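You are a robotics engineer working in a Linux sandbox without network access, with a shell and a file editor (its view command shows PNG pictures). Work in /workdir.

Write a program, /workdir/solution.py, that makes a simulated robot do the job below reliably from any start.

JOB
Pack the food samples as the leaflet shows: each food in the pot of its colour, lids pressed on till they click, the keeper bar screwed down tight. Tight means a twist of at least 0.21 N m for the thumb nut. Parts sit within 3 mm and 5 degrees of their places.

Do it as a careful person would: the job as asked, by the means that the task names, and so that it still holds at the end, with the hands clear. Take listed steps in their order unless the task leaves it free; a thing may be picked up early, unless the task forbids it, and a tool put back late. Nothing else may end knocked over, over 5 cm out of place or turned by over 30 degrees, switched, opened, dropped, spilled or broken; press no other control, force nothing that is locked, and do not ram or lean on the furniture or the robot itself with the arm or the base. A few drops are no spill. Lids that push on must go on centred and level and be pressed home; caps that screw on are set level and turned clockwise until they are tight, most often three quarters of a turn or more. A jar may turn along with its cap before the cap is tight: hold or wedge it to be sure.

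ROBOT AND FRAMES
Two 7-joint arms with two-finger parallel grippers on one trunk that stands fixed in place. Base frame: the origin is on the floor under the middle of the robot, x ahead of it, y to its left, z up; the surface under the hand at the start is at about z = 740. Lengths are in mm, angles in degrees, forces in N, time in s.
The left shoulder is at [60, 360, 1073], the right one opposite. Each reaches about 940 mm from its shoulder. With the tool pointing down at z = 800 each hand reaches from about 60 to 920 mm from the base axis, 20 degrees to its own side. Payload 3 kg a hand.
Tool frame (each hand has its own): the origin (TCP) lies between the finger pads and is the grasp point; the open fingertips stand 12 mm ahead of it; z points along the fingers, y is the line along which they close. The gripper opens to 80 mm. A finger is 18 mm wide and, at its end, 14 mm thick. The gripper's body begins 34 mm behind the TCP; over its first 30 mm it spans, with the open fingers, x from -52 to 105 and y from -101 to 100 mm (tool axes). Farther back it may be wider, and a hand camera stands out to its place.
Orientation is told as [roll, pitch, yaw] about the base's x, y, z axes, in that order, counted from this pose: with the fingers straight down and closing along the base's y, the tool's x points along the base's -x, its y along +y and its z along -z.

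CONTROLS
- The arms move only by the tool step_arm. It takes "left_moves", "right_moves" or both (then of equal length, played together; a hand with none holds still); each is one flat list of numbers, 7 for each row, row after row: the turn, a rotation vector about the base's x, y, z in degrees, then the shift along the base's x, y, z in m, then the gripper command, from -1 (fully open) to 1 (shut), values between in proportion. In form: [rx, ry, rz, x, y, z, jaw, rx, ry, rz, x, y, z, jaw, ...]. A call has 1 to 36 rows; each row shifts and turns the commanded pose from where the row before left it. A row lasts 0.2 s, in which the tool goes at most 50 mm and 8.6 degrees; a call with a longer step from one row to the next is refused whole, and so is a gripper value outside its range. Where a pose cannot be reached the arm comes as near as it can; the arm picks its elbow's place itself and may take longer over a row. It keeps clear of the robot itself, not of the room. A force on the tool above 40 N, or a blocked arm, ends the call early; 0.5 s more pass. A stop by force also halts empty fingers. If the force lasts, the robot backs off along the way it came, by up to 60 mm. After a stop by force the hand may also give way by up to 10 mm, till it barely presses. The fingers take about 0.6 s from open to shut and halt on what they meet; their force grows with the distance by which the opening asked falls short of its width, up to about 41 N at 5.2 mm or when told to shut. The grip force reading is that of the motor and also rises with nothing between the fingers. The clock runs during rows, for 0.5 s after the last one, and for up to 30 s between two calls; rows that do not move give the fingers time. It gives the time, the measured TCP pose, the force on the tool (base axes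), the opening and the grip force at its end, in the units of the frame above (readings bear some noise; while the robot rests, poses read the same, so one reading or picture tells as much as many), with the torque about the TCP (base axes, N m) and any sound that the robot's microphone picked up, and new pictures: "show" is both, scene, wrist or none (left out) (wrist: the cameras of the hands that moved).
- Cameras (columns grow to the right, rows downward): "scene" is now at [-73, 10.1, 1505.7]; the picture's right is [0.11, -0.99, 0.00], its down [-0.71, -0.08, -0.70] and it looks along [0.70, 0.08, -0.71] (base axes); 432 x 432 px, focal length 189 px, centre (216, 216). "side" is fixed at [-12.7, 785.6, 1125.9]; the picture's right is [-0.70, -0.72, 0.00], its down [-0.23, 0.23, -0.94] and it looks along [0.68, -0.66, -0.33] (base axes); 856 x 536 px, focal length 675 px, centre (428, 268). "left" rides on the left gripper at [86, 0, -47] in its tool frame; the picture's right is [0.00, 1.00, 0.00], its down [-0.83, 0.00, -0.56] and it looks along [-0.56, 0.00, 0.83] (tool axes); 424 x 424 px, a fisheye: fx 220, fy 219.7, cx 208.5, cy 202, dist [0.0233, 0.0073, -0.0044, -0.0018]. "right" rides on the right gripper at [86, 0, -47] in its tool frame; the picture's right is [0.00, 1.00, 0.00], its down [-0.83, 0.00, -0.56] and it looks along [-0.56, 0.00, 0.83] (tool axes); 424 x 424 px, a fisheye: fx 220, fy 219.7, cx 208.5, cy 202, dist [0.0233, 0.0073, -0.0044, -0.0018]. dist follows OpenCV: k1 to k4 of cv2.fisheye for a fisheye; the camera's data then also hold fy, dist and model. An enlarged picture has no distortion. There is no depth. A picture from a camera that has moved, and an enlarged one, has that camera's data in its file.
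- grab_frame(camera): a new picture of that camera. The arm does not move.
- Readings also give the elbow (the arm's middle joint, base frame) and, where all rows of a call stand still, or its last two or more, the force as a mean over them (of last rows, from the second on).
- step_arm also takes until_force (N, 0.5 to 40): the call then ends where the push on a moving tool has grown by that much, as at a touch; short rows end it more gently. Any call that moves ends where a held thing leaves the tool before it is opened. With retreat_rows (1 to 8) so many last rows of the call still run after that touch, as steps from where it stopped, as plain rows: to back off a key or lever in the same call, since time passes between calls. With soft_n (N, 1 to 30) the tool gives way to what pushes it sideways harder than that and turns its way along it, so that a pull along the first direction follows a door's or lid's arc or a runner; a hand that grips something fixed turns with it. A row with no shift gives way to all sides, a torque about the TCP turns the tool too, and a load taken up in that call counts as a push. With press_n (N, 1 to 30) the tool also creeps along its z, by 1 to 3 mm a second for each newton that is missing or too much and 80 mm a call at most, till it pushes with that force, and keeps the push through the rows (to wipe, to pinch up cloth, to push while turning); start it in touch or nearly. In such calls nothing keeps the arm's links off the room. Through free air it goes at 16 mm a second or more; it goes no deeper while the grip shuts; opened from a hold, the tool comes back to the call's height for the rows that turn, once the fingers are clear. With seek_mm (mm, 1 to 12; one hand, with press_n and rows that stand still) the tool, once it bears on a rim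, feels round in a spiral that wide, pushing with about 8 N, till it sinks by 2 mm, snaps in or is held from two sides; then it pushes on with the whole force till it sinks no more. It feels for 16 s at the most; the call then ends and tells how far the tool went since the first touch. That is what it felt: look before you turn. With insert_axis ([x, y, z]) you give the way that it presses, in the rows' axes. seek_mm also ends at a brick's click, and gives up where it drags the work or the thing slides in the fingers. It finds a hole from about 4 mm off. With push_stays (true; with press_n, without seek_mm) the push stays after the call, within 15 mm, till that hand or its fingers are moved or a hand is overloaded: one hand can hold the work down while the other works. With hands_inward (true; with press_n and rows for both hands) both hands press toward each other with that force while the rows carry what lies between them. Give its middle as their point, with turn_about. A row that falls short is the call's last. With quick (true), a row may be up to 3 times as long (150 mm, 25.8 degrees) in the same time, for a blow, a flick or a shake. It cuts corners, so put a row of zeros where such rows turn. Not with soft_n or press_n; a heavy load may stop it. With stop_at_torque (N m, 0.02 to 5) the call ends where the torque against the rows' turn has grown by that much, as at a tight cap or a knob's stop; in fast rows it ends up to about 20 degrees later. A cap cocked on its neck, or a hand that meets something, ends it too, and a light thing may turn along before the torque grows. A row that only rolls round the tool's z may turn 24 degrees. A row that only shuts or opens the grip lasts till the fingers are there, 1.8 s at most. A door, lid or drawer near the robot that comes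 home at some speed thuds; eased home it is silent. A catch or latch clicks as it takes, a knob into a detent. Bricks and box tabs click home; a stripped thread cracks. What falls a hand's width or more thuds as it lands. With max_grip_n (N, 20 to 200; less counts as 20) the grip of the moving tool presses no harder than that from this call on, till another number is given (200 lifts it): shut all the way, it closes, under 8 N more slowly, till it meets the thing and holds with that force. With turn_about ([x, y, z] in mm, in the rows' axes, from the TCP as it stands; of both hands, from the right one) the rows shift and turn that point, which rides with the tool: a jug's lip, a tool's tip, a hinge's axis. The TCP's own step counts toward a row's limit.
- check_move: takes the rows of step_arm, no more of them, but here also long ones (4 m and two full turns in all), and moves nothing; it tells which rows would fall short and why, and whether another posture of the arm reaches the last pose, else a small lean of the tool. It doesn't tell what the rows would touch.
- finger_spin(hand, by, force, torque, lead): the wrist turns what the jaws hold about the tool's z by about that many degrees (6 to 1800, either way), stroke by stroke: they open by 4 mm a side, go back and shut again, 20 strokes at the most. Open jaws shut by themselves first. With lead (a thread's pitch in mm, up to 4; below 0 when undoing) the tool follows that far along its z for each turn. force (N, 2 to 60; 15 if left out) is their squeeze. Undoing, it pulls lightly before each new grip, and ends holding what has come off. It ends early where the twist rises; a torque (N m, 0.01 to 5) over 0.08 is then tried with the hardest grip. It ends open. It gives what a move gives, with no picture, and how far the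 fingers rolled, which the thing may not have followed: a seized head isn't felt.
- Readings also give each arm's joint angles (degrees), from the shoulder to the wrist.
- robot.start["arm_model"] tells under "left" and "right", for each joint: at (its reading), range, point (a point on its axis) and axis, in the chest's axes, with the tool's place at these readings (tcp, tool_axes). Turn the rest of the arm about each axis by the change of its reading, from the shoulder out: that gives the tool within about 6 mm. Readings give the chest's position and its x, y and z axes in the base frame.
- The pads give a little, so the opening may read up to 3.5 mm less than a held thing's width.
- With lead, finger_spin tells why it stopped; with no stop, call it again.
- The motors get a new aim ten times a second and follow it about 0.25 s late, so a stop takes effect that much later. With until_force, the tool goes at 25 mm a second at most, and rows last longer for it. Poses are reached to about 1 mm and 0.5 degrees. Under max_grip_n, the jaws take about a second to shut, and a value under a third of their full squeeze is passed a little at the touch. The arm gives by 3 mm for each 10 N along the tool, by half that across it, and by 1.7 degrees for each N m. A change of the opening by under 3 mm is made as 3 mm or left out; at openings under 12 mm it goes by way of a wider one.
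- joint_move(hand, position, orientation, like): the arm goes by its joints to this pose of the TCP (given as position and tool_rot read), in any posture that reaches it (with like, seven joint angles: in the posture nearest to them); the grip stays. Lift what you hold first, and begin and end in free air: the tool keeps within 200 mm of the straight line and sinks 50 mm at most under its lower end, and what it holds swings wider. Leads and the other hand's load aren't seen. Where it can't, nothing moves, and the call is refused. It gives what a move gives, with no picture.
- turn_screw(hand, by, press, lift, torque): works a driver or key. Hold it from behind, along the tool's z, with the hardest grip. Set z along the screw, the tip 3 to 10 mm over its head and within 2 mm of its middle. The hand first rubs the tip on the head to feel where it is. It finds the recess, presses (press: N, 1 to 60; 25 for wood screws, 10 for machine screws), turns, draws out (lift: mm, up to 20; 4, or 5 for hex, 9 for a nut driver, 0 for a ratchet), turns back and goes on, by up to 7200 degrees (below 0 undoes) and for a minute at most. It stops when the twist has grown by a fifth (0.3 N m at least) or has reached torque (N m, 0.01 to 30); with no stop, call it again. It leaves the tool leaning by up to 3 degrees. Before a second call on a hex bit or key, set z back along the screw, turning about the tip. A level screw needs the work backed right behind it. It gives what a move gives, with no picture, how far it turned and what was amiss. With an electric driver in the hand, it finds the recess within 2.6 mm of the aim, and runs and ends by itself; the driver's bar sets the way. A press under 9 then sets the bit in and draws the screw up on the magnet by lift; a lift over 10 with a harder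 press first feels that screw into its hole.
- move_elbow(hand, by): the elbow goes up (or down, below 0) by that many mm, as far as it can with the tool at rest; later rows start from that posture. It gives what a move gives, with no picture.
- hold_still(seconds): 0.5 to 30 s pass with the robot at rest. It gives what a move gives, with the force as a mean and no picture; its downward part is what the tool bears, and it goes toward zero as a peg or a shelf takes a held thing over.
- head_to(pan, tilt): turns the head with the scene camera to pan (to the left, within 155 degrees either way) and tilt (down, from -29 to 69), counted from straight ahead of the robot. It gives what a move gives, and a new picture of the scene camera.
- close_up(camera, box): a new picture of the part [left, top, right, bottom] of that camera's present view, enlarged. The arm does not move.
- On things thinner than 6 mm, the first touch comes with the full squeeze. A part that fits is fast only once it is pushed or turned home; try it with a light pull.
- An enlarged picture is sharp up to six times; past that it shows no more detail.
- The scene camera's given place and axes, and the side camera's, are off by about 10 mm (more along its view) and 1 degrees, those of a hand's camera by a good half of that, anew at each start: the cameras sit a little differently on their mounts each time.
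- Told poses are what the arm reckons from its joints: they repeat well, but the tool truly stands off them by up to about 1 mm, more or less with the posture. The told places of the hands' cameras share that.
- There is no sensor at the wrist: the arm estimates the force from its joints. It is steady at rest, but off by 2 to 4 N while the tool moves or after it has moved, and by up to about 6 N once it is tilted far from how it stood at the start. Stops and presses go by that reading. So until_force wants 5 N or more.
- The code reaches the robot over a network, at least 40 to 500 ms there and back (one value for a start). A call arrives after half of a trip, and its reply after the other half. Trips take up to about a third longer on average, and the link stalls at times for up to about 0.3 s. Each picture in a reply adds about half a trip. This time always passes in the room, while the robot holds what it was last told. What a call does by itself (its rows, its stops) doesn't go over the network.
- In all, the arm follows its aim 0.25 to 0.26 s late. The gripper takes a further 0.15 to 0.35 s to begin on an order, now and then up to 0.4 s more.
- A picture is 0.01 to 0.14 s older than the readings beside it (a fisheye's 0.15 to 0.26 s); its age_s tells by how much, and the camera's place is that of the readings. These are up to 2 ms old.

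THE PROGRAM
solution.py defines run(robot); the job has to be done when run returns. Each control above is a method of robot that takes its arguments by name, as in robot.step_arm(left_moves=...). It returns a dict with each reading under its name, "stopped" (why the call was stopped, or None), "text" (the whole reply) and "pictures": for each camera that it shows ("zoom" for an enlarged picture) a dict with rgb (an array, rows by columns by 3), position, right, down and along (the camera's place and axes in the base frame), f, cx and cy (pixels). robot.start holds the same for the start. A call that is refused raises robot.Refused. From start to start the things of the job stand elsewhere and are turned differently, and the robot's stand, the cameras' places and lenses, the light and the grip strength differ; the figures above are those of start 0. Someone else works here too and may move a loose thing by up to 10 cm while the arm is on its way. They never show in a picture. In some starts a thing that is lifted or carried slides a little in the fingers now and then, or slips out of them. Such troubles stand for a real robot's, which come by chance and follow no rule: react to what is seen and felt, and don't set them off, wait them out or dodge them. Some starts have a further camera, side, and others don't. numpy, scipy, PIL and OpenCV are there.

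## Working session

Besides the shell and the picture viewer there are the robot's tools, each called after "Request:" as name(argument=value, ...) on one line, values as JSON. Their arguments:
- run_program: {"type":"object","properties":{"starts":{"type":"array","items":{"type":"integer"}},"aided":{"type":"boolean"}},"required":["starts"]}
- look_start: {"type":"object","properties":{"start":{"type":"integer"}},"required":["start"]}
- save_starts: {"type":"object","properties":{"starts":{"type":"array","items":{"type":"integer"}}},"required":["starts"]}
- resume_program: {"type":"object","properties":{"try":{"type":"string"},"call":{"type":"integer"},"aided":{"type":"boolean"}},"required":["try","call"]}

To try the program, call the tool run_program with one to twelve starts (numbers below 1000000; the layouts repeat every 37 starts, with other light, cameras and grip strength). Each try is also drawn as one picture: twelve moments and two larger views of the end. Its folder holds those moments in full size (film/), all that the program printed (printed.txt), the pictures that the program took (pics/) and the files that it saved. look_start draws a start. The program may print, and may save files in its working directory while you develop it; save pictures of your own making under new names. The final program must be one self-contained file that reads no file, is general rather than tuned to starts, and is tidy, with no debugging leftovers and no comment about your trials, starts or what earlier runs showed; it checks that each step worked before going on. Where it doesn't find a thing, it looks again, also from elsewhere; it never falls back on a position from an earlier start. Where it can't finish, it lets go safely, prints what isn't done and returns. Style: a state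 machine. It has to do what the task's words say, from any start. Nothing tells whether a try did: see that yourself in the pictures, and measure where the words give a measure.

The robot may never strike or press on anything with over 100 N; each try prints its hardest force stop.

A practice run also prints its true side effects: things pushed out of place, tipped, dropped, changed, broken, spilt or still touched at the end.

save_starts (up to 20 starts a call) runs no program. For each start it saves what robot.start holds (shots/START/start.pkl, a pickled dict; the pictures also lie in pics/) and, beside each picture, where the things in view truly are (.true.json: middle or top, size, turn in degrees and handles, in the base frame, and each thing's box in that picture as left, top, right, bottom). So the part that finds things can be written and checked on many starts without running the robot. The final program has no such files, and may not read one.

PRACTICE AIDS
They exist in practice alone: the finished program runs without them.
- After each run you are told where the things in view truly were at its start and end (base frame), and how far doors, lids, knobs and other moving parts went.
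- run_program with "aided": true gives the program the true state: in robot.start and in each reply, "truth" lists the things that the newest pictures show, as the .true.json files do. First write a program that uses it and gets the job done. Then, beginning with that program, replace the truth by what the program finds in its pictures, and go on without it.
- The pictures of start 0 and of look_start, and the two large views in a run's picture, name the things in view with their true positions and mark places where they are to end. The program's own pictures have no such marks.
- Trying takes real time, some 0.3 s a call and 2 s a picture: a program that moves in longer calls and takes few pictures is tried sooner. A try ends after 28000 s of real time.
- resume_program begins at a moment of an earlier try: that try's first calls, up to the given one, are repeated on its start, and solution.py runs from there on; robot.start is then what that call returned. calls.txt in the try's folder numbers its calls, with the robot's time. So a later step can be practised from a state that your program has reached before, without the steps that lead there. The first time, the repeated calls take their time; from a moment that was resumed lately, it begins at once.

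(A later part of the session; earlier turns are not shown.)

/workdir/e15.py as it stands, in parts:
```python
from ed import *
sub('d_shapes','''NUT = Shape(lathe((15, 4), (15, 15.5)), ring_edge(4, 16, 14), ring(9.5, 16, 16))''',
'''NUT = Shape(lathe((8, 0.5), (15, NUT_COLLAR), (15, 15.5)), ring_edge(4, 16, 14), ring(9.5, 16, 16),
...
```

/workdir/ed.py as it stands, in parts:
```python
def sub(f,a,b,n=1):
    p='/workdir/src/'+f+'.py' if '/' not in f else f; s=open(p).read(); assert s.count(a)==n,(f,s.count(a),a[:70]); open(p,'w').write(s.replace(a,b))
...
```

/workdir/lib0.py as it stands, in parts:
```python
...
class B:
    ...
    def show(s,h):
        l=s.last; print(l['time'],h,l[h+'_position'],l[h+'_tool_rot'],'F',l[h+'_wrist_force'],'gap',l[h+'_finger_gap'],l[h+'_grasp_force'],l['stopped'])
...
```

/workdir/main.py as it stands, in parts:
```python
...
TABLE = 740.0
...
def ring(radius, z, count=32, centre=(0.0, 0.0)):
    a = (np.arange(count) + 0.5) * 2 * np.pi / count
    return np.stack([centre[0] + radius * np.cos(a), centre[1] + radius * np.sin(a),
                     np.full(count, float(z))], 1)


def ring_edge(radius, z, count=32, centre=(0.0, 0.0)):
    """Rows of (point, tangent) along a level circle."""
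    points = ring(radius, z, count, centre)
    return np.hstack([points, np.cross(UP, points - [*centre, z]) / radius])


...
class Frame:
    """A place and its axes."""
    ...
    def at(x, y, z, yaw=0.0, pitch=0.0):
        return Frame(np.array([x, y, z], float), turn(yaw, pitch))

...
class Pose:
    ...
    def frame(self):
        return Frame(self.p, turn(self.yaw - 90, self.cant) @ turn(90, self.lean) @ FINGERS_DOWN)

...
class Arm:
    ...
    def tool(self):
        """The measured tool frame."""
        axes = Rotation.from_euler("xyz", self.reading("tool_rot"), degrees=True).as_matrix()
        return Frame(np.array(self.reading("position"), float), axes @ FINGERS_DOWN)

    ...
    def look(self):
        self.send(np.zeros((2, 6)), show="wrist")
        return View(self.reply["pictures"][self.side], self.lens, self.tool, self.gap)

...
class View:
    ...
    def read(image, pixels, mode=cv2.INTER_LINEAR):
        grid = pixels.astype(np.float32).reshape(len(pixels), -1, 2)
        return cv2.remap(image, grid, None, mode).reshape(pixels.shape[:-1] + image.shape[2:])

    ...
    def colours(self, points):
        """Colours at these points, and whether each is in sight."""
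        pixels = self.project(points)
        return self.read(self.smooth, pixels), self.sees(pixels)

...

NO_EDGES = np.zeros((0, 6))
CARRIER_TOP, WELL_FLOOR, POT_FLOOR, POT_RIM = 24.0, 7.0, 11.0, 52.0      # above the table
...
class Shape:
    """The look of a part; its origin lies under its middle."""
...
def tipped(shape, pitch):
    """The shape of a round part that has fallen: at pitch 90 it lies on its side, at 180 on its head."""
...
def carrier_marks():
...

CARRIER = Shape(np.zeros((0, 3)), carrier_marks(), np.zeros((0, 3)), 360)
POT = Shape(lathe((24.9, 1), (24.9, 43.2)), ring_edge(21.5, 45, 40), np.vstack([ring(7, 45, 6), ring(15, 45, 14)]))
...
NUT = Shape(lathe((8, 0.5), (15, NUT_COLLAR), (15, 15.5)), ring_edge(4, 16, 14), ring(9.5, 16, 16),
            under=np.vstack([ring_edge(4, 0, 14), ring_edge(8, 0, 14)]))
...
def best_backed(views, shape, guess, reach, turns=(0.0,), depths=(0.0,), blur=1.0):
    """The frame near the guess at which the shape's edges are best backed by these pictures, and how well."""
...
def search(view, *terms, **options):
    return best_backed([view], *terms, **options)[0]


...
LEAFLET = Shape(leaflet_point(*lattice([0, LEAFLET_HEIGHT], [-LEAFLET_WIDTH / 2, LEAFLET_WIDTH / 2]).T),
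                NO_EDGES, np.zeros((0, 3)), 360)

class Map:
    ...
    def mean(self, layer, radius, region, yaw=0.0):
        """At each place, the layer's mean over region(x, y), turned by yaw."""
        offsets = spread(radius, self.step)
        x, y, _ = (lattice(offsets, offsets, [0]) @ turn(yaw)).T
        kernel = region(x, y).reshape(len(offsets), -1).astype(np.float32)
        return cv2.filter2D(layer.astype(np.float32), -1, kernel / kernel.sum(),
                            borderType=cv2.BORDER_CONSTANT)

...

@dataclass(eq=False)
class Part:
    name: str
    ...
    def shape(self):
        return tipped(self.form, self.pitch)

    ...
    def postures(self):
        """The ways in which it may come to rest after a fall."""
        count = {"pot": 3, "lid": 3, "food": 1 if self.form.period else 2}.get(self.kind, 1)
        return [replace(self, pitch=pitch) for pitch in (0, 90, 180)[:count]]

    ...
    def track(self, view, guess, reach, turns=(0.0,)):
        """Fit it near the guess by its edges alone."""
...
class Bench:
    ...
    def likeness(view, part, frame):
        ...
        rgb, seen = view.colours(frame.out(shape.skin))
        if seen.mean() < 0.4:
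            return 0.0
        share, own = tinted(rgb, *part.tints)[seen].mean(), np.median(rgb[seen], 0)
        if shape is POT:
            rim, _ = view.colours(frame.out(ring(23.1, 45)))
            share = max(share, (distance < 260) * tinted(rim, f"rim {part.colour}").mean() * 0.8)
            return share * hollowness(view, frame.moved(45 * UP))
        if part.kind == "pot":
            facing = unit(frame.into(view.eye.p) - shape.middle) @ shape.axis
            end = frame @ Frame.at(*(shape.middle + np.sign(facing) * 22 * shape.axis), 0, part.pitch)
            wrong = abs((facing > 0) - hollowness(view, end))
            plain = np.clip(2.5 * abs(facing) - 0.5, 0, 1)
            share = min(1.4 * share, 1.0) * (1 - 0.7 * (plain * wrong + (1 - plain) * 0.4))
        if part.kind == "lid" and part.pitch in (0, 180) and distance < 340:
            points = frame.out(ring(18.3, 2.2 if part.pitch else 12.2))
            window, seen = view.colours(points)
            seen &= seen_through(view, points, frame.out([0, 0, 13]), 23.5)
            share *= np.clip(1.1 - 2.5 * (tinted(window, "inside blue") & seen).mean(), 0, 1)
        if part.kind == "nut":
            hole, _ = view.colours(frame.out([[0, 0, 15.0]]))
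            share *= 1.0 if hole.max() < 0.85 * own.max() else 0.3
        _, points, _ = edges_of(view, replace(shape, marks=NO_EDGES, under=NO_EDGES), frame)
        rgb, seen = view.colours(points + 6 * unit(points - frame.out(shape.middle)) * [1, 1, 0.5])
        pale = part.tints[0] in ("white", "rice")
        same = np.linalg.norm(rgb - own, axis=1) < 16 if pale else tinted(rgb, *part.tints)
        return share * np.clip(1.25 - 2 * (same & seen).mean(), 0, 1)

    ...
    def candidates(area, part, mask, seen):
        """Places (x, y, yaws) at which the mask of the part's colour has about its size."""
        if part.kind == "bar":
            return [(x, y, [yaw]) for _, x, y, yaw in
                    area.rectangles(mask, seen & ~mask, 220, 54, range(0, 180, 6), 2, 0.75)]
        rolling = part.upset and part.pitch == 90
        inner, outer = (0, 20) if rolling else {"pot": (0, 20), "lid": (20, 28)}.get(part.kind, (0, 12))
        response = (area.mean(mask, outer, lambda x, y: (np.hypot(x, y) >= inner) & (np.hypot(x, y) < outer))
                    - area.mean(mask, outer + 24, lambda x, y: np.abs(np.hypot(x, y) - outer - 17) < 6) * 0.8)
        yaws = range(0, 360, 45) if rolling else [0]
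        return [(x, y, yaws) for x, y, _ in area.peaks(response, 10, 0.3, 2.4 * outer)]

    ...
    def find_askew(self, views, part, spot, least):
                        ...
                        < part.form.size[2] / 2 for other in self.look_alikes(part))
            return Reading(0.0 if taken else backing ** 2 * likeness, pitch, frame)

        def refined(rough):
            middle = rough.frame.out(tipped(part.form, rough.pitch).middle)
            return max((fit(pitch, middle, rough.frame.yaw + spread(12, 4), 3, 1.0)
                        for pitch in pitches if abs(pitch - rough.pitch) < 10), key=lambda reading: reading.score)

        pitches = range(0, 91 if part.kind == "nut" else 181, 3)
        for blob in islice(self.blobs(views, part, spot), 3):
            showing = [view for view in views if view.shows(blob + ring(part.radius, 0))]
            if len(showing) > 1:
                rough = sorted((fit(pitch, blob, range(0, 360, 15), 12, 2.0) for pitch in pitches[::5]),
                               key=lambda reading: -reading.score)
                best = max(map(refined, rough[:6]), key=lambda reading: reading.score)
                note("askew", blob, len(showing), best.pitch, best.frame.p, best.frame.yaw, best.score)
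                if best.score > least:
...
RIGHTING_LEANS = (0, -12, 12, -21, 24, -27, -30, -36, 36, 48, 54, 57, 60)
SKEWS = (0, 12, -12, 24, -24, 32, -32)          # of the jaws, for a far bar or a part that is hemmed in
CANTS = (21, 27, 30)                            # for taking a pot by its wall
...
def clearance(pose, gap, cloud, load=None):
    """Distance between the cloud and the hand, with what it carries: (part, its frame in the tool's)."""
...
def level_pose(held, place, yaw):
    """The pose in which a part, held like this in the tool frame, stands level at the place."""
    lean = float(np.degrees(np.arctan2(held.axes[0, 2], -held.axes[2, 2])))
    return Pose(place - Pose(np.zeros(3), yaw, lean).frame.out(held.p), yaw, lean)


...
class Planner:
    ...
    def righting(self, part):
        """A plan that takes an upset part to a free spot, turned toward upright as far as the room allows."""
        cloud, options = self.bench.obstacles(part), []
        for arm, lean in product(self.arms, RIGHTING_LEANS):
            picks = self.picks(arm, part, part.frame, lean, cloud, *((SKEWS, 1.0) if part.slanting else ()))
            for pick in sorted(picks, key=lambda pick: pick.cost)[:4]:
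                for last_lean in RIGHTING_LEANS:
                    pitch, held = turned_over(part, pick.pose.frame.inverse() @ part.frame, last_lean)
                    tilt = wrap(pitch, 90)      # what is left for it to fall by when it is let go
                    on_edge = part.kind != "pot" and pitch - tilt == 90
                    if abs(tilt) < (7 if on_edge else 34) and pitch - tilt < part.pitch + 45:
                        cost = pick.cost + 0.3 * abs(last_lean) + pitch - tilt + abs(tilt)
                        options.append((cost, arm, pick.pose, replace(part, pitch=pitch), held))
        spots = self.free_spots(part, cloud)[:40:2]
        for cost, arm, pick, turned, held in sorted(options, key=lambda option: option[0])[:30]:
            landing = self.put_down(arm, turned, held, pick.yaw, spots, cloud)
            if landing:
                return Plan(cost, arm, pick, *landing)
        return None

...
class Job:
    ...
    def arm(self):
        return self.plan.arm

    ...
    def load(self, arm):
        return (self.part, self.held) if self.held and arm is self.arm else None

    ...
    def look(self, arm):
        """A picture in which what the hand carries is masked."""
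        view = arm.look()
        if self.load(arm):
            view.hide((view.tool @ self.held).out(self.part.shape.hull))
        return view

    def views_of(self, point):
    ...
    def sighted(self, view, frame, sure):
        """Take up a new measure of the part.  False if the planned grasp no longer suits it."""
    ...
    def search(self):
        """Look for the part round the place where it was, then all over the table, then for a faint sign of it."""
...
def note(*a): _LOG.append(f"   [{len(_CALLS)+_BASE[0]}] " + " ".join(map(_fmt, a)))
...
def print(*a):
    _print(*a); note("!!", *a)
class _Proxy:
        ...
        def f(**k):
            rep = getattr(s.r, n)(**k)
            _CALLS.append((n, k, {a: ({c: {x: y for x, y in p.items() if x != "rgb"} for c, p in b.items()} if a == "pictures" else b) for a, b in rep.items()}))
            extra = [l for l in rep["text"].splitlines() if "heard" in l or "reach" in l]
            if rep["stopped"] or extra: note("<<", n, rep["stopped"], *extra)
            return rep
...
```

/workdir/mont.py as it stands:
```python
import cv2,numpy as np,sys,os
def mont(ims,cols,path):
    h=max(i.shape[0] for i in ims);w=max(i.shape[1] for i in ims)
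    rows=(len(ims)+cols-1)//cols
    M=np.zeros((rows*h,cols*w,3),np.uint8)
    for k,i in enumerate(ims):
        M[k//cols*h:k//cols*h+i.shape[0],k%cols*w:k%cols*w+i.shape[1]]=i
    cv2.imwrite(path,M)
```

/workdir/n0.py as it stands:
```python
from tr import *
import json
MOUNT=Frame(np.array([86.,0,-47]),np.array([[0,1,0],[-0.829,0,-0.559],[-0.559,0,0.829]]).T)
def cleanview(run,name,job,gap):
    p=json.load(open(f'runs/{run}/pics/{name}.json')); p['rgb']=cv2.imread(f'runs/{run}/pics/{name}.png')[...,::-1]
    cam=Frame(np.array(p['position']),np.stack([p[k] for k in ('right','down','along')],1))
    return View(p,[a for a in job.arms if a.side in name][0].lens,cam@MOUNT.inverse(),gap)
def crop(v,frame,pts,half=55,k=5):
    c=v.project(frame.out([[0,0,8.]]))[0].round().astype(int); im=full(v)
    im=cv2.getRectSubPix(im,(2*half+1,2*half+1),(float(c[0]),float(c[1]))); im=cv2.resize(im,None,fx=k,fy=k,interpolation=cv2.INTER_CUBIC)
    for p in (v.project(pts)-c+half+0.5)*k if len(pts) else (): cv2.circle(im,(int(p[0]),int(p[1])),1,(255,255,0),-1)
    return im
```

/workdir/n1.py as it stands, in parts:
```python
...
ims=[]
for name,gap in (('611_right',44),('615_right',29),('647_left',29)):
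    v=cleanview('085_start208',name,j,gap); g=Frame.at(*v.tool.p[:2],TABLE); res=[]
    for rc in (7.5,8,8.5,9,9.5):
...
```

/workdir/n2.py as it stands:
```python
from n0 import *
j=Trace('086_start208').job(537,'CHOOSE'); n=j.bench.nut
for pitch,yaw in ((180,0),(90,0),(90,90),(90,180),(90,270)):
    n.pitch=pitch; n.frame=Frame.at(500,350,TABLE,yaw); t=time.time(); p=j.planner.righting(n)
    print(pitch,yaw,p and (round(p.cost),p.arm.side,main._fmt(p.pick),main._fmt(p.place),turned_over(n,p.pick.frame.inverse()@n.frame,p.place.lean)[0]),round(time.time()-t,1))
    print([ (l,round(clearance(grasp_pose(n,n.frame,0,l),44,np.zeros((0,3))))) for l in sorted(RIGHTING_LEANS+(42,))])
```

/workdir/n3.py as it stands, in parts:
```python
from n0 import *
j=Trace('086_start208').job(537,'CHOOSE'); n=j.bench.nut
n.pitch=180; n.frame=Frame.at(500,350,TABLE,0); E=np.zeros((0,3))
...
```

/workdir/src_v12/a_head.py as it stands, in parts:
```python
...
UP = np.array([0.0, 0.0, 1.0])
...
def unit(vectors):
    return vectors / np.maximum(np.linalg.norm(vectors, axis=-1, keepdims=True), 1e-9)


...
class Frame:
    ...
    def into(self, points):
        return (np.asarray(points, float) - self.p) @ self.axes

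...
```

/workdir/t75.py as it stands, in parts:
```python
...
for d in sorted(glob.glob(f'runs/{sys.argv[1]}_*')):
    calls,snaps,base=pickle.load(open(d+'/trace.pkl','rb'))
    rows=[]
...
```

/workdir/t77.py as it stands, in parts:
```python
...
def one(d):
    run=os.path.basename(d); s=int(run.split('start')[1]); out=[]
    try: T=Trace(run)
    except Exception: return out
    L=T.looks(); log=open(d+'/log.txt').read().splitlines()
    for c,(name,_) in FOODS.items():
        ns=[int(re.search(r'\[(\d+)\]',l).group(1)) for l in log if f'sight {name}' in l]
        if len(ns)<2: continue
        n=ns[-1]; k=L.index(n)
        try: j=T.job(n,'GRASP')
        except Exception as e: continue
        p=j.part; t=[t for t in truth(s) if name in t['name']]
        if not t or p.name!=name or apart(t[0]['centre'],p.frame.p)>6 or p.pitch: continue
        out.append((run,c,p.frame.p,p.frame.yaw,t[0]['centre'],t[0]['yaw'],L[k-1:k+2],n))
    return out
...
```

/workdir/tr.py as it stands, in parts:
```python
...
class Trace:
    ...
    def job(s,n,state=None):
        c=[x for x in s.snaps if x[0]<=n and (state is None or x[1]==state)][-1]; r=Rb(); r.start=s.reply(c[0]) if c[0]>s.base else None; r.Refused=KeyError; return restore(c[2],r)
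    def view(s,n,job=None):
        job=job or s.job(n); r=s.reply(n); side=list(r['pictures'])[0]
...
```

```bash
cd /workdir && cat > n4.py <<'E'
"""collect near looks of the nut"""
from n0 import *
import re
out=[]
for d in sorted(sum((glob.glob(f'runs/{p}*') for p in sys.argv[2:]),[])):
    if not os.path.exists(d+'/log.txt') or not os.path.exists(d+'/trace.pkl'): continue
    t=open(d+'/log.txt').read()
    m=re.findall(r'\[(\d+)\] support \S+ \d+\n\s+\[\d+\] sight thumb nut \[(.*?)\]',t)
    if not m: continue
    try:
        T=Trace(d[5:])
        for n,p in m:
            v=T.view(int(n)); v.tensors={}; out.append((d[5:8]+' '+d[-3:]+' '+n,v,Frame.at(*map(float,p.split()))))
    except Exception as e: print(d,repr(e)[:60])
pickle.dump(out,open(sys.argv[1],'wb')); print(len(out))
E
python3 n4.py nutup.pkl 04 05 06 07 08 | tail -5
cat > n5.py <<'E'
from n0 import *
D=pickle.load(open('nutup.pkl','rb'))
j=Trace('086_start208').job(537,'CHOOSE')
for run,name in (('085_start208','611_right'),('085_start208','643_left'),('085_start211','608_left')):
    v=cleanview(run,name,j,44); D.append(('F '+name,v,search(v,NUT,Frame.at(*v.tool.out([0,0,47])[:2],TABLE),14)))
R=[]
for tag,v,g in D:
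    row=[]
    for pitch in (0,180):
        s=tipped(NUT,pitch); f,b=best_backed([v],s,g,6)
        f2=search(v,replace(s,marks=NO_EDGES,under=NO_EDGES),g,6)
        row+=[b,v.colours(f.out(ring(2,16,8)))[0].mean(),v.colours(f2.out(ring(2,16,8)))[0].mean()]
    R.append((row[3]/row[0],row[1]/row[4],row[2]/row[5],row[0],tag,v,g))
R.sort(key=lambda r:-r[0])
for r in R[:14]: print(np.array(r[:4]),r[4])
print(np.percentile([r[:3] for r in R],[10,50,90],axis=0))
ims=[show(v,Shape(NUT.hull,NO_EDGES,NUT.skin),g,250,f'{tag} {a:.2f} {b:.2f} {c:.2f}') for a,b,c,_,tag,v,g in R[:18]]
mont(ims,6,'v.png')
E
python3 n5.py
```

```text
runs/040_start30 KeyError(503)
runs/040_start31 KeyError(498)
runs/040_start32 KeyError(539)
runs/040_start33 KeyError(504)
49
[1.34 6.72 6.72 0.35] 053 157 560
[1.33 7.59 7.59 0.34] F 643_left
[1.3  5.72 4.08 0.37] F 611_right
[0.93 1.   1.   0.04] 045 t74 501
[0.86 0.14 0.29 0.25] F 608_left
[0.77 0.76 0.32 0.41] 067 192 864
[0.71 0.3  0.34 0.49] 072 198 498
[0.7  0.25 0.29 0.51] 053 167 534
[0.7  0.34 0.4  0.45] 045 t92 496
[0.69 0.51 0.51 0.45] 045 t74 509
[0.68 0.4  0.46 0.47] 059 178 502
[0.68 0.33 0.33 0.5 ] 045 t87 511
[0.67 0.25 0.25 0.5 ] 067 192 839
[0.67 0.29 0.31 0.45] 059 181 491
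[[0.61 0.12 0.12]
 [0.66 0.22 0.24]
 [0.76 0.5  0.46]]
```

View /workdir/v.png

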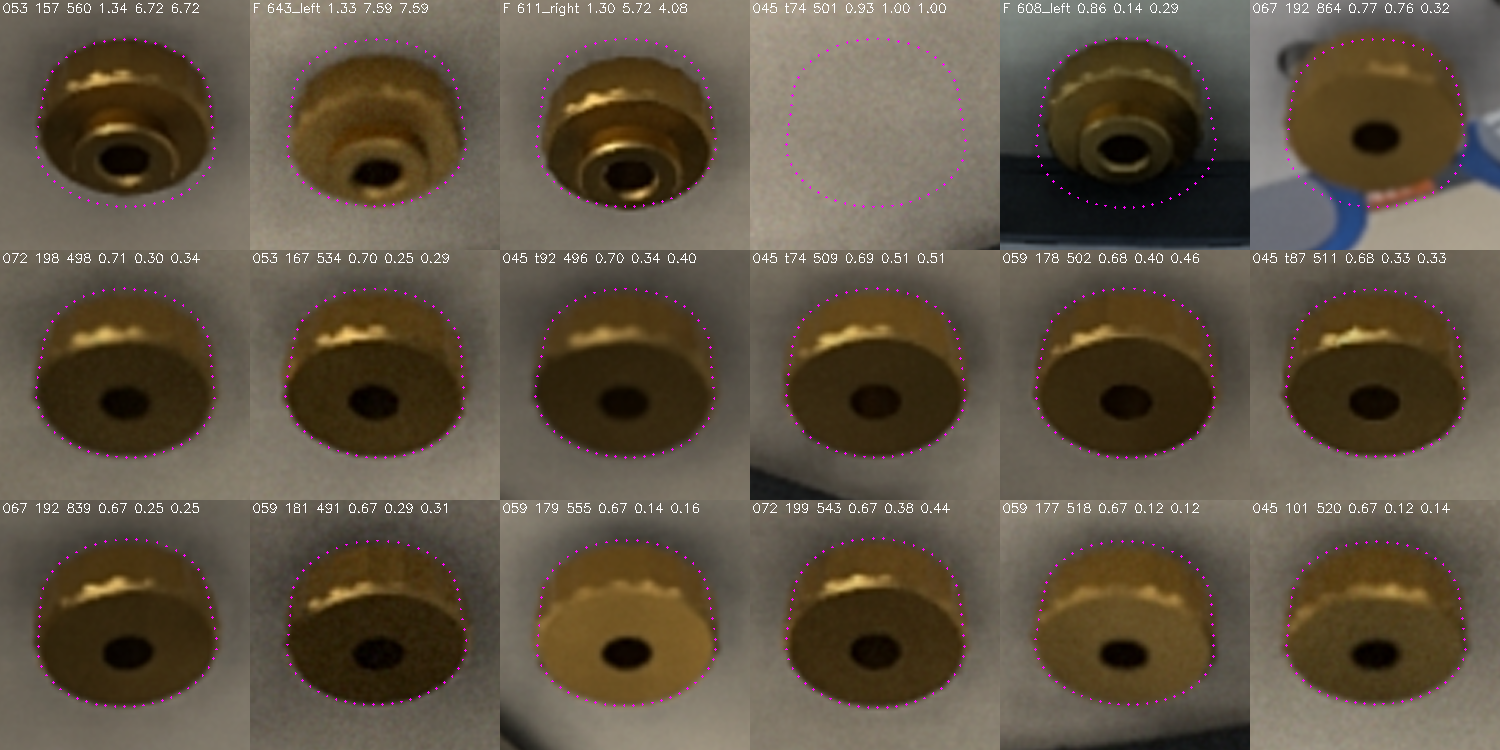

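```bash
cd /workdir && cat > n6.py <<'E'
from n0 import *
D=sum((pickle.load(open(f,'rb')) for f in sys.argv[1:]),[])
j=Trace('086_start208').job(537,'CHOOSE')
for run,name in (('085_start208','611_right'),('085_start208','643_left'),('085_start211','608_left')):
    v=cleanview(run,name,j,44); D.append(('F '+name,v,search(v,NUT,Frame.at(*v.tool.out([0,0,47])[:2],TABLE),14)))
R=[]; Z=np.zeros((0,3))
for tag,v,g in D:
    hole=search(v,Shape(Z,ring_edge(4.2,16,24),Z),g,6)
    _,a=best_backed([v],Shape(Z,ring_edge(8,16,36),Z),hole,1)
    _,b=best_backed([v],Shape(Z,np.vstack([ring_edge(r,16,36) for r in (7.5,8.5)]),Z),hole,0.1,blur=0.8)
    _,c=best_backed([v],Shape(Z,ring_edge(8.6,16,36),Z),hole,0.1)
    R.append((a,b,c,tag,v,hole))
R.sort(key=lambda r:-r[0])
for r in R[:int(os.environ.get('N',12))]: print(np.array(r[:3]),r[3])
print(np.percentile([r[:3] for r in R],[10,50,90],axis=0))
ims=[show(v,Shape(NUT.hull,NUT.marks,NUT.skin),g,200,f'{tag} {a:.2f} {b:.2f} {c:.2f}') for a,b,c,tag,v,g in R[:40]]
mont(ims,8,'v.png')
E
python3 n6.py nutup.pkl
```

```text
[0.46 0.3  0.34] F 611_right
[0.32 0.24 0.28] F 608_left
[0.31 0.23 0.32] F 643_left
[0.24 0.23 0.28] 053 157 560
[0.09 0.05 0.03] 053 160 512
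[0.06 0.03 0.04] 059 171 519
[0.04 0.01 0.01] 053 165 489
[0.04 0.02 0.02] 053 151 544
[0.04 0.02 0.02] 086 208 542
[0.04 0.02 0.02] 045 109 530
[0.04 0.01 0.02] 053 164 492
[0.03 0.01 0.02] 086 215 508
[[0.01 0.   0.  ]
 [0.02 0.01 0.01]
 [0.05 0.03 0.03]]
```

```bash
cd /workdir && grep -n "def spread" -A4 src/a_head.py && cat > e16.py <<'E'
from ed import *
sub('e_bench','''@dataclass(eq=False)
class Part:''','''def collar_shows(view, frame):
    """Whether a near view of a nut that lies flat shows its collar, which belongs underneath, round the hole."""
    hole, collar = (Shape(NO_POINTS, ring_edge(radius, 16, 30), NO_POINTS) for radius in (4.2, 8.5))
    _, backing = best_backed([view], collar, search(view, hole, frame, 6), 0)
    note("collar", backing)
    return backing > 0.13


@dataclass(eq=False)
class Part:''')
sub('d_shapes','NO_EDGES = np.zeros((0, 6))','NO_POINTS, NO_EDGES = np.zeros((0, 3)), np.zeros((0, 6))')
sub('d_shapes','Shape(np.zeros((0, 3)), carrier_marks(), np.zeros((0, 3)), 360)','Shape(NO_POINTS, carrier_marks(), NO_POINTS, 360)')
sub('e_bench','NO_EDGES, np.zeros((0, 3)), 360)','NO_EDGES, NO_POINTS, 360)')
sub('e_bench','''        """The ways in which it may come to rest after a fall."""
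        count = {"pot": 3, "lid": 3, "food"''','''        """The ways in which it may come to rest after a fall, as far as they can be told apart from afar."""
        count = {"pot": 3, "lid": 3, "nut": 2, "food"''')
sub('e_bench','''        if part.kind == "pot":
            facing = unit(frame.into(view.eye.p) - shape.middle) @ shape.axis
''','''        facing = unit(frame.into(view.eye.p) - shape.middle) @ shape.axis
        if part.kind == "pot":
''')
sub('e_bench','''        if part.kind == "nut":
            hole, _ = view.colours(frame.out([[0, 0, 15.0]]))
            share *= 1.0 if hole.max() < 0.85 * own.max() else 0.3
''','''        if part.kind == "nut" and (abs(facing) > 0.5 or not part.pitch):
            depths = np.sign(facing) * np.array([3, 7, 11] if part.strayed else [7])
            hole, _ = view.colours(frame.out(shape.middle + np.outer(depths, shape.axis)))
            share *= 1.0 if hole.max(1).min() < 0.85 * own.max() else 0.3
''')
sub('e_bench','''        inner, outer = (0, 20) if rolling else {"pot": (0, 20), "lid": (20, 28)}.get(part.kind, (0, 12))
''','''        inner, outer = {"pot": (0, 20), "lid": (0, 20) if rolling else (20, 28)}.get(part.kind, (0, 12))
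''')
sub('e_bench','range(0, 91 if part.kind == "nut" else 181, 3)','range(0, 181, 3)')
sub('f_plan','''                    on_edge = part.kind != "pot" and pitch - tilt == 90
                    if abs(tilt) < (7 if on_edge else 34) and pitch - tilt < part.pitch + 45:
''','''                    steady = abs(tilt) < (EDGE_TILTS[part.kind] if pitch - tilt == 90 else 34)
                    if steady and pitch - tilt < part.pitch + 45 and clearance(
                            level_pose(held, TABLE * UP, 0), 0, NO_POINTS) > 5:
''')
sub('f_plan','''SKEWS = (''','''EDGE_TILTS = {"pot": 34, "lid": 7, "nut": 16}   # from which a part settles on its round side
SKEWS = (''')
sub('g_job','''        view = arm.look()
        fit = part.track(view, part.frame, 4)
        note("support", fit.support, fit.count)
        if not self.sighted(view, fit.frame, fit.support > 0.45):
''','''        view, pitch = arm.look(), part.pitch
        if part.kind == "nut" and pitch in (0, 180):
            part.pitch = 180 if collar_shows(view, part.frame) else 0
        fit = part.track(view, part.frame, 4)
        note("support", fit.support, fit.count)
        if part.pitch != pitch or not self.sighted(view, fit.frame, fit.support > 0.45):
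''')
E
python3 e16.py && python3 n2.py | grep -v "^\[" && python3 build.py 086_start208 537 CHOOSE
```

```text
52:def spread(reach, step):
53-    count = int(round(reach / step))
54-    return np.arange(-count, count + 1) * step
55-
56-
180 0 (141, 'left', '<[499. 353. 758.] y-75 l-27>', '<[610. 337. 762.] y-30 l48>', 105) 0.6
90 0 (46, 'left', '<[504. 350. 762.] y0 l36>', '<[632. 403. 759.] y60 l-27>', 27) 0.2
90 90 (47, 'left', '<[500. 354. 762.] y90 l36>', '<[600. 339. 759.] y60 l-27>', 27) 0.2
90 180 (47, 'right', '<[495. 350. 762.] y180 l48>', '<[568. 306. 758.] y60 l-21>', 21) 0.2
90 270 (47, 'left', '<[500. 346. 762.] y-90 l36>', '<[602. 346. 759.] y-90 l-27>', 27) 0.2
/workdir/runs/086_start208 (537, 'CHOOSE')
```

Request:
resume_program(try="085_start208", call=545)

```text
start 208: the program ran to its end; ended at 1596 s after 232 calls; force stops 0; side effects: none; picture: runs/087_start208/film.png
truly, at the start (base frame, mm): sample carrier middle [694.0, 76.0, 782.0], turned -91.0 degrees; white sample pot middle [858.0, 456.0, 762.0], turned 36.0 degrees; rice ball middle [546.0, -304.0, 756.0], turned -72.0 degrees; brown sample pot middle [511.0, 353.0, 762.0], turned -134.0 degrees; chicken bite middle [610.0, -227.0, 755.0], turned -58.0 degrees; orange sample pot middle [928.0, 344.0, 762.0], turned 12.0 degrees; carrot round middle [535.0, -160.0, 755.0], turned -86.0 degrees; yellow sample pot middle [882.0, 243.0, 762.0], turned 2.0 degrees; small corn round middle [541.0, -232.0, 754.0], turned -79.0 degrees; green sample pot middle [769.0, 473.0, 762.0], turned 82.0 degrees; chayote cube middle [605.0, -155.0, 755.0], turned -65.0 degrees; red sample pot middle [812.0, 361.0, 762.0], turned -68.0 degrees; watermelon cube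 middle [616.0, -299.0, 755.0], turned -51.0 degrees; keeper bar middle [741.0, -179.0, 757.0], turned -88.0 degrees; pot lid middle [605.0, 560.0, 747.0], turned 31.0 degrees; pot lid middle [483.0, 249.0, 747.0], turned -13.0 degrees
truly, at the end (base frame, mm): sample carrier middle [693.0, 76.0, 782.0], turned -91.0 degrees; white sample pot middle [742.0, 156.0, 770.0], turned 60.0 degrees; rice ball middle [741.0, 157.0, 764.0], turned -68.0 degrees; brown sample pot middle [738.0, 74.0, 770.0], turned -141.0 degrees; chicken bite middle [736.0, 75.0, 763.0], turned -96.0 degrees; orange sample pot middle [736.0, -6.0, 770.0], turned 35.0 degrees; carrot round middle [737.0, -7.0, 762.0], turned -88.0 degrees; yellow sample pot middle [649.0, 160.0, 770.0], turned -14.0 degrees; small corn round middle [649.0, 159.0, 762.0], turned -65.0 degrees; green sample pot middle [646.0, 79.0, 770.0], turned -80.0 degrees; chayote cube middle [649.0, 77.0, 762.0], turned -2.0 degrees; red sample pot middle [645.0, -5.0, 769.0], turned -69.0 degrees; watermelon cube middle [645.0, -5.0, 762.0], turned -91.0 degrees; keeper bar middle [693.0, 76.0, 801.0], turned -92.0 degrees; pot lid middle [650.0, 160.0, 790.0], turned 14.0 degrees; pot lid middle [742.0, 156.0, 790.0], turned 34.0 degrees
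approach: the thumb nut is not where it was
approach: the thumb nut is not where it was
grasp: the thumb nut is not where it was
the thumb nut is tight at 0.44 N m
```

```bash
cd /workdir && cat > lg.sh <<'E'
grep -v "carrier \|stroke\|twist\|heard: \(pop\|snap\)\|\] spin\|released" $1/log.txt | cut -c1-${2:-170}
E
cat > pics.py <<'E'
import sys,glob,os,cv2
from mont import mont
d=sorted(glob.glob(f'runs/{sys.argv[1]}*'),key=len)[0]; a,b=int(sys.argv[2]),int(sys.argv[3]); ims=[]
for f in sorted(glob.glob(d+'/pics/*.png'),key=lambda x:int(os.path.basename(x).split('_')[0]))[a:b]:
    im=cv2.imread(f)[95:355,80:340].copy(); cv2.putText(im,os.path.basename(f)[:-4],(4,18),0,0.5,(0,0,255),1); ims.append(im)
mont(ims,6,'v.png')
E
sh lg.sh runs/087_start208; ls runs/087_start208/pics/*.png | wc -l; python3 pics.py 087 -36 -4
```

```text
[537] CHOOSE ('nut', None) t=0
[537] APPROACH  t=0
   [537] plan thumb nut 0 right 0.88 <[555.  31. 759.] y30 l0> <[693.  76. 825.] y39 l0> None
   [539] << move_elbow None right hand out of reach, approached as far as the arm can: row 1
   [541] score 0.77
   [541] sight thumb nut [527.55  -7.8  740.  ] [-0.01  0.    0.  ] -0.00 True
[541] APPROACH  t=997
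   [541] plan thumb nut 0 right 0.21 <[528.  -8. 759.] y30 l0> <[693.  76. 825.] y39 l0> None
   [543] score 0.56
   [543] sight thumb nut [527.56  -8.18 740.  ] [ 0.01 -0.38  0.  ] -0.00 True
[543] GRASP  t=1000
   [545] collar 0.33
   [545] support 0.64 84
[546] APPROACH  t=1006
   [546] plan thumb nut 180 left 140.39 <[524.  -9. 758.] y15 l-27> <[610. 347. 762.] y30 l48> [602. 342. 740.]
   [549] score 0.29
   [549] sight thumb nut [529.9  -6.9 740. ] [2.33 1.28 0.  ] -0.00 False
   [549] !! approach: the thumb nut is not where it was
[549] RECOVER  t=1019
[552] CHOOSE ('nut', None) t=1023
[552] SEARCH  t=1023
   [553] << move_elbow None left hand out of reach, approached as far as the arm can: row 1
   [556] << move_elbow None left hand out of reach, approached as far as the arm can: row 1
   [559] << move_elbow None left hand out of reach, approached as far as the arm can: row 1
   [561] lost thumb nut 0:[528.  -7. 740.] y-0 0.89 90:[531.  -4. 740.] y121 0.85 90:[604. 134. 747.] y-91 0.52 90:[598. 160. 764.] y-12 0.48 90:[585. 131. 764.] y-90 0.4
   [561] make out thumb nut 3 0:[528.  -7. 740.] y-0 0.257 90:[524.  -3. 740.] y-80 0.046 90:[526.  -6. 740.] y96 0.026
[561] APPROACH  t=1038
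   [561] plan thumb nut 0 right 0.50 <[528.  -7. 759.] y30 l0> <[693.  76. 825.] y39 l0> None
   [564] score 0.57
   [564] sight thumb nut [527.52  -8.4  740.  ] [-0.   -0.01  0.  ] -0.00 True
[564] GRASP  t=1052
   [566] collar 0.33
   [566] support 0.61 84
[567] APPROACH  t=1059
   [567] plan thumb nut 180 left 140.67 <[525. -11. 758.] y45 l-27> <[610. 347. 762.] y30 l48> [602. 342. 740.]
   [570] score 0.30
   [570] sight thumb nut [529.38  -6.97 740.  ] [1.86 1.43 0.  ] -0.00 False
   [570] !! approach: the thumb nut is not where it was
[570] RECOVER  t=1070
[573] CHOOSE ('nut', None) t=1074
[573] SEARCH  t=1074
   [574] << move_elbow None left hand out of reach, approached as far as the arm can: row 1
   [577] << move_elbow None left hand out of reach, approached as far as the arm can: row 1
   [580] << move_elbow None left hand out of reach, approached as far as the arm can: row 1
   [582] lost thumb nut 0:[528.  -8. 740.] y-0 0.91 90:[531.  -4. 740.] y123 0.90 90:[598. 142. 764.] y8 0.54 90:[605. 169. 747.] y-21 0.43 90:[591. 177. 764.] y176 0.29
   [582] make out thumb nut 3 0:[528.  -8. 740.] y-0 0.262 90:[523.  -7. 740.] y-30 0.057 90:[525.  -6. 740.] y154 0.038
[582] APPROACH  t=1089
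   [582] plan thumb nut 0 right 0.51 <[528.  -8. 759.] y30 l0> <[693.  76. 825.] y39 l0> None
   [583] << move_elbow None left hand out of reach, approached as far as the arm can: row 1
   [586] score 0.57
   [586] sight thumb nut [527.59  -8.12 740.  ] [0.01 0.01 0.  ] -0.00 True
[586] GRASP  t=1103
   [588] collar 0.31
   [588] support 0.68 84
[589] APPROACH  t=1109
   [589] plan thumb nut 180 left 145.15 <[526. -13. 758.] y-105 l48> <[609. 342. 763.] y-180 l-27> [602. 342. 740.]
   [591] << move_elbow None left hand out of reach, approached as far as the arm can: row 1
   [593] score 0.81
   [593] sight thumb nut [529.04  -8.05 740.  ] [1.45 0.08 0.  ] -0.00 True
[593] GRASP  t=1122
   [595] collar 0.34
   [595] support 0.43 84
   [595] sight thumb nut [528.68  -7.29 740.  ] [-0.36  0.76  0.  ] -0.00 False
   [595] !! grasp: the thumb nut is not where it was
[595] RECOVER  t=1127
[598] CHOOSE ('nut', None) t=1131
[598] APPROACH  t=1131
   [598] plan thumb nut 0 right 0.50 <[530.  -7. 759.] y30 l0> <[693.  76. 825.] y39 l0> None
   [599] << move_elbow None left hand out of reach, approached as far as the arm can: row 1
   [602] score 0.59
   [602] sight thumb nut [527.31  -8.25 740.  ] [-2.24 -1.01  0.  ] -0.00 True
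[602] GRASP  t=1142
   [604] collar 0.36
   [604] support 0.70 84
[605] APPROACH  t=1148
   [605] plan thumb nut 180 right 145.15 <[526.  -3. 758.] y105 l48> <[596. 307. 763.] y30 l-27> [602. 310. 740.]
   [607] score 0.70
   [607] sight thumb nut [529.95  -6.32 740.  ] [2.64 1.93 0.  ] -0.00 True
[607] GRASP  t=1155
   [609] collar 0.45
   [609] support 0.76 84
   [609] sight thumb nut [529.92  -7.12 740.  ] [-0.03 -0.8   0.  ] -0.00 True
   [612] gripped 28.50 29.94 28.10 [-0.08 -0.4   0.45]
   [613] held [-10.06  -0.29  15.96] [ 0.14 -0.41  0.  ] 0.00 0.76 67
[615] CARRY  t=1168
[617] SET_DOWN  t=1172
   [619] set down 0.97 [ 0.  -1.6  3. ]
[624] SEARCH  t=1187
   [630] lost thumb nut 90:[597. 315. 740.] y32 1.20 90:[612. 143. 764.] y-1 0.89 90:[613. 174. 764.] y-1 0.76 90:[597. 146. 764.] y6 0.55 90:[598. 178. 764.] y-10 0.51
   [630] make out thumb nut 3 0:[601. 318. 740.] y32 0.092 90:[597. 315. 740.] y32 0.224 90:[600. 317. 740.] y-152 0.184
[630] APPROACH  t=1197
   [630] plan thumb nut 90 left 46.21 <[601. 317. 762.] y32 l36> <[600. 339. 759.] y62 l-27> [602. 342. 740.]
   [632] << move_elbow None left hand out of reach, approached as far as the arm can: row 1
   [634] score 0.46
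   [634] sight thumb nut [597.16 314.23 740.  ] [ 0.04 -0.86  0.  ] 39.80 True
[634] GRASP  t=1213
   [636] support 0.61 56
   [636] sight thumb nut [597.03 315.25 740.  ] [-0.14  1.03  0.  ] 35.65 True
   [639] gripped 28.90 29.94 30.10 [-0.97 -0.35 -0.57]
   [640] held [-10.38   0.47  19.24] [-0.05  0.74  0.  ] 4.56 0.89 35
[642] CARRY  t=1226
   [643] << move_elbow None left hand out of reach, approached as far as the arm can: row 1
[645] SET_DOWN  t=1231
   [647] set down -0.34 [-1.4 -1.7  2.4]
[652] APPROACH  t=1245
   [652] plan thumb nut 0 left 1.22 <[602. 342. 759.] y-4 l0> <[693.  76. 825.] y-41 l0> None
   [653] << move_elbow None left hand out of reach, approached as far as the arm can: row 1
   [655] score 0.96
   [655] sight thumb nut [601.11 340.32 740.  ] [ 0.01 -0.    0.  ] -0.00 True
[655] GRASP  t=1250
   [657] collar 0.01
   [657] support 0.84 70
   [657] sight thumb nut [601.66 340.39 740.  ] [0.54 0.07 0.  ] -0.00 True
   [660] gripped 28.90 30.00 29.80 [-0.66  0.41 -0.5 ]
   [661] held [-1.12  0.27 18.5 ] [1.41 0.55 0.  ] -0.00 1.00 49
[663] CARRY  t=1263
   [665] in hand [ 0.25  0.04 -0.11] 0.30 0.96 0.98 51 28.50
[665] SEAT  t=1266
   [670] hop [0. 0. 0.] -4.60 [ 0.32 -0.66] [ 0.1 -0.9 -1.1]
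   [672] down 0.40 [-3.4  1.2  4.3]
[672] SPIN  t=1274
[675] TIGHTEN  t=1462
   [766] !! the thumb nut is tight at 0.44 N m
[766] CHOOSE  t=1589
[766] INSPECT  t=1589
   [768] inspect lid 0.59 1.0 lid 0.56 0.3 lid 0.70 1.3 lid 0.57 0.6 lid 0.74 0.6 lid 0.80 0.7 bar 0.82 0.5 nut 0.77 0.7
40
```

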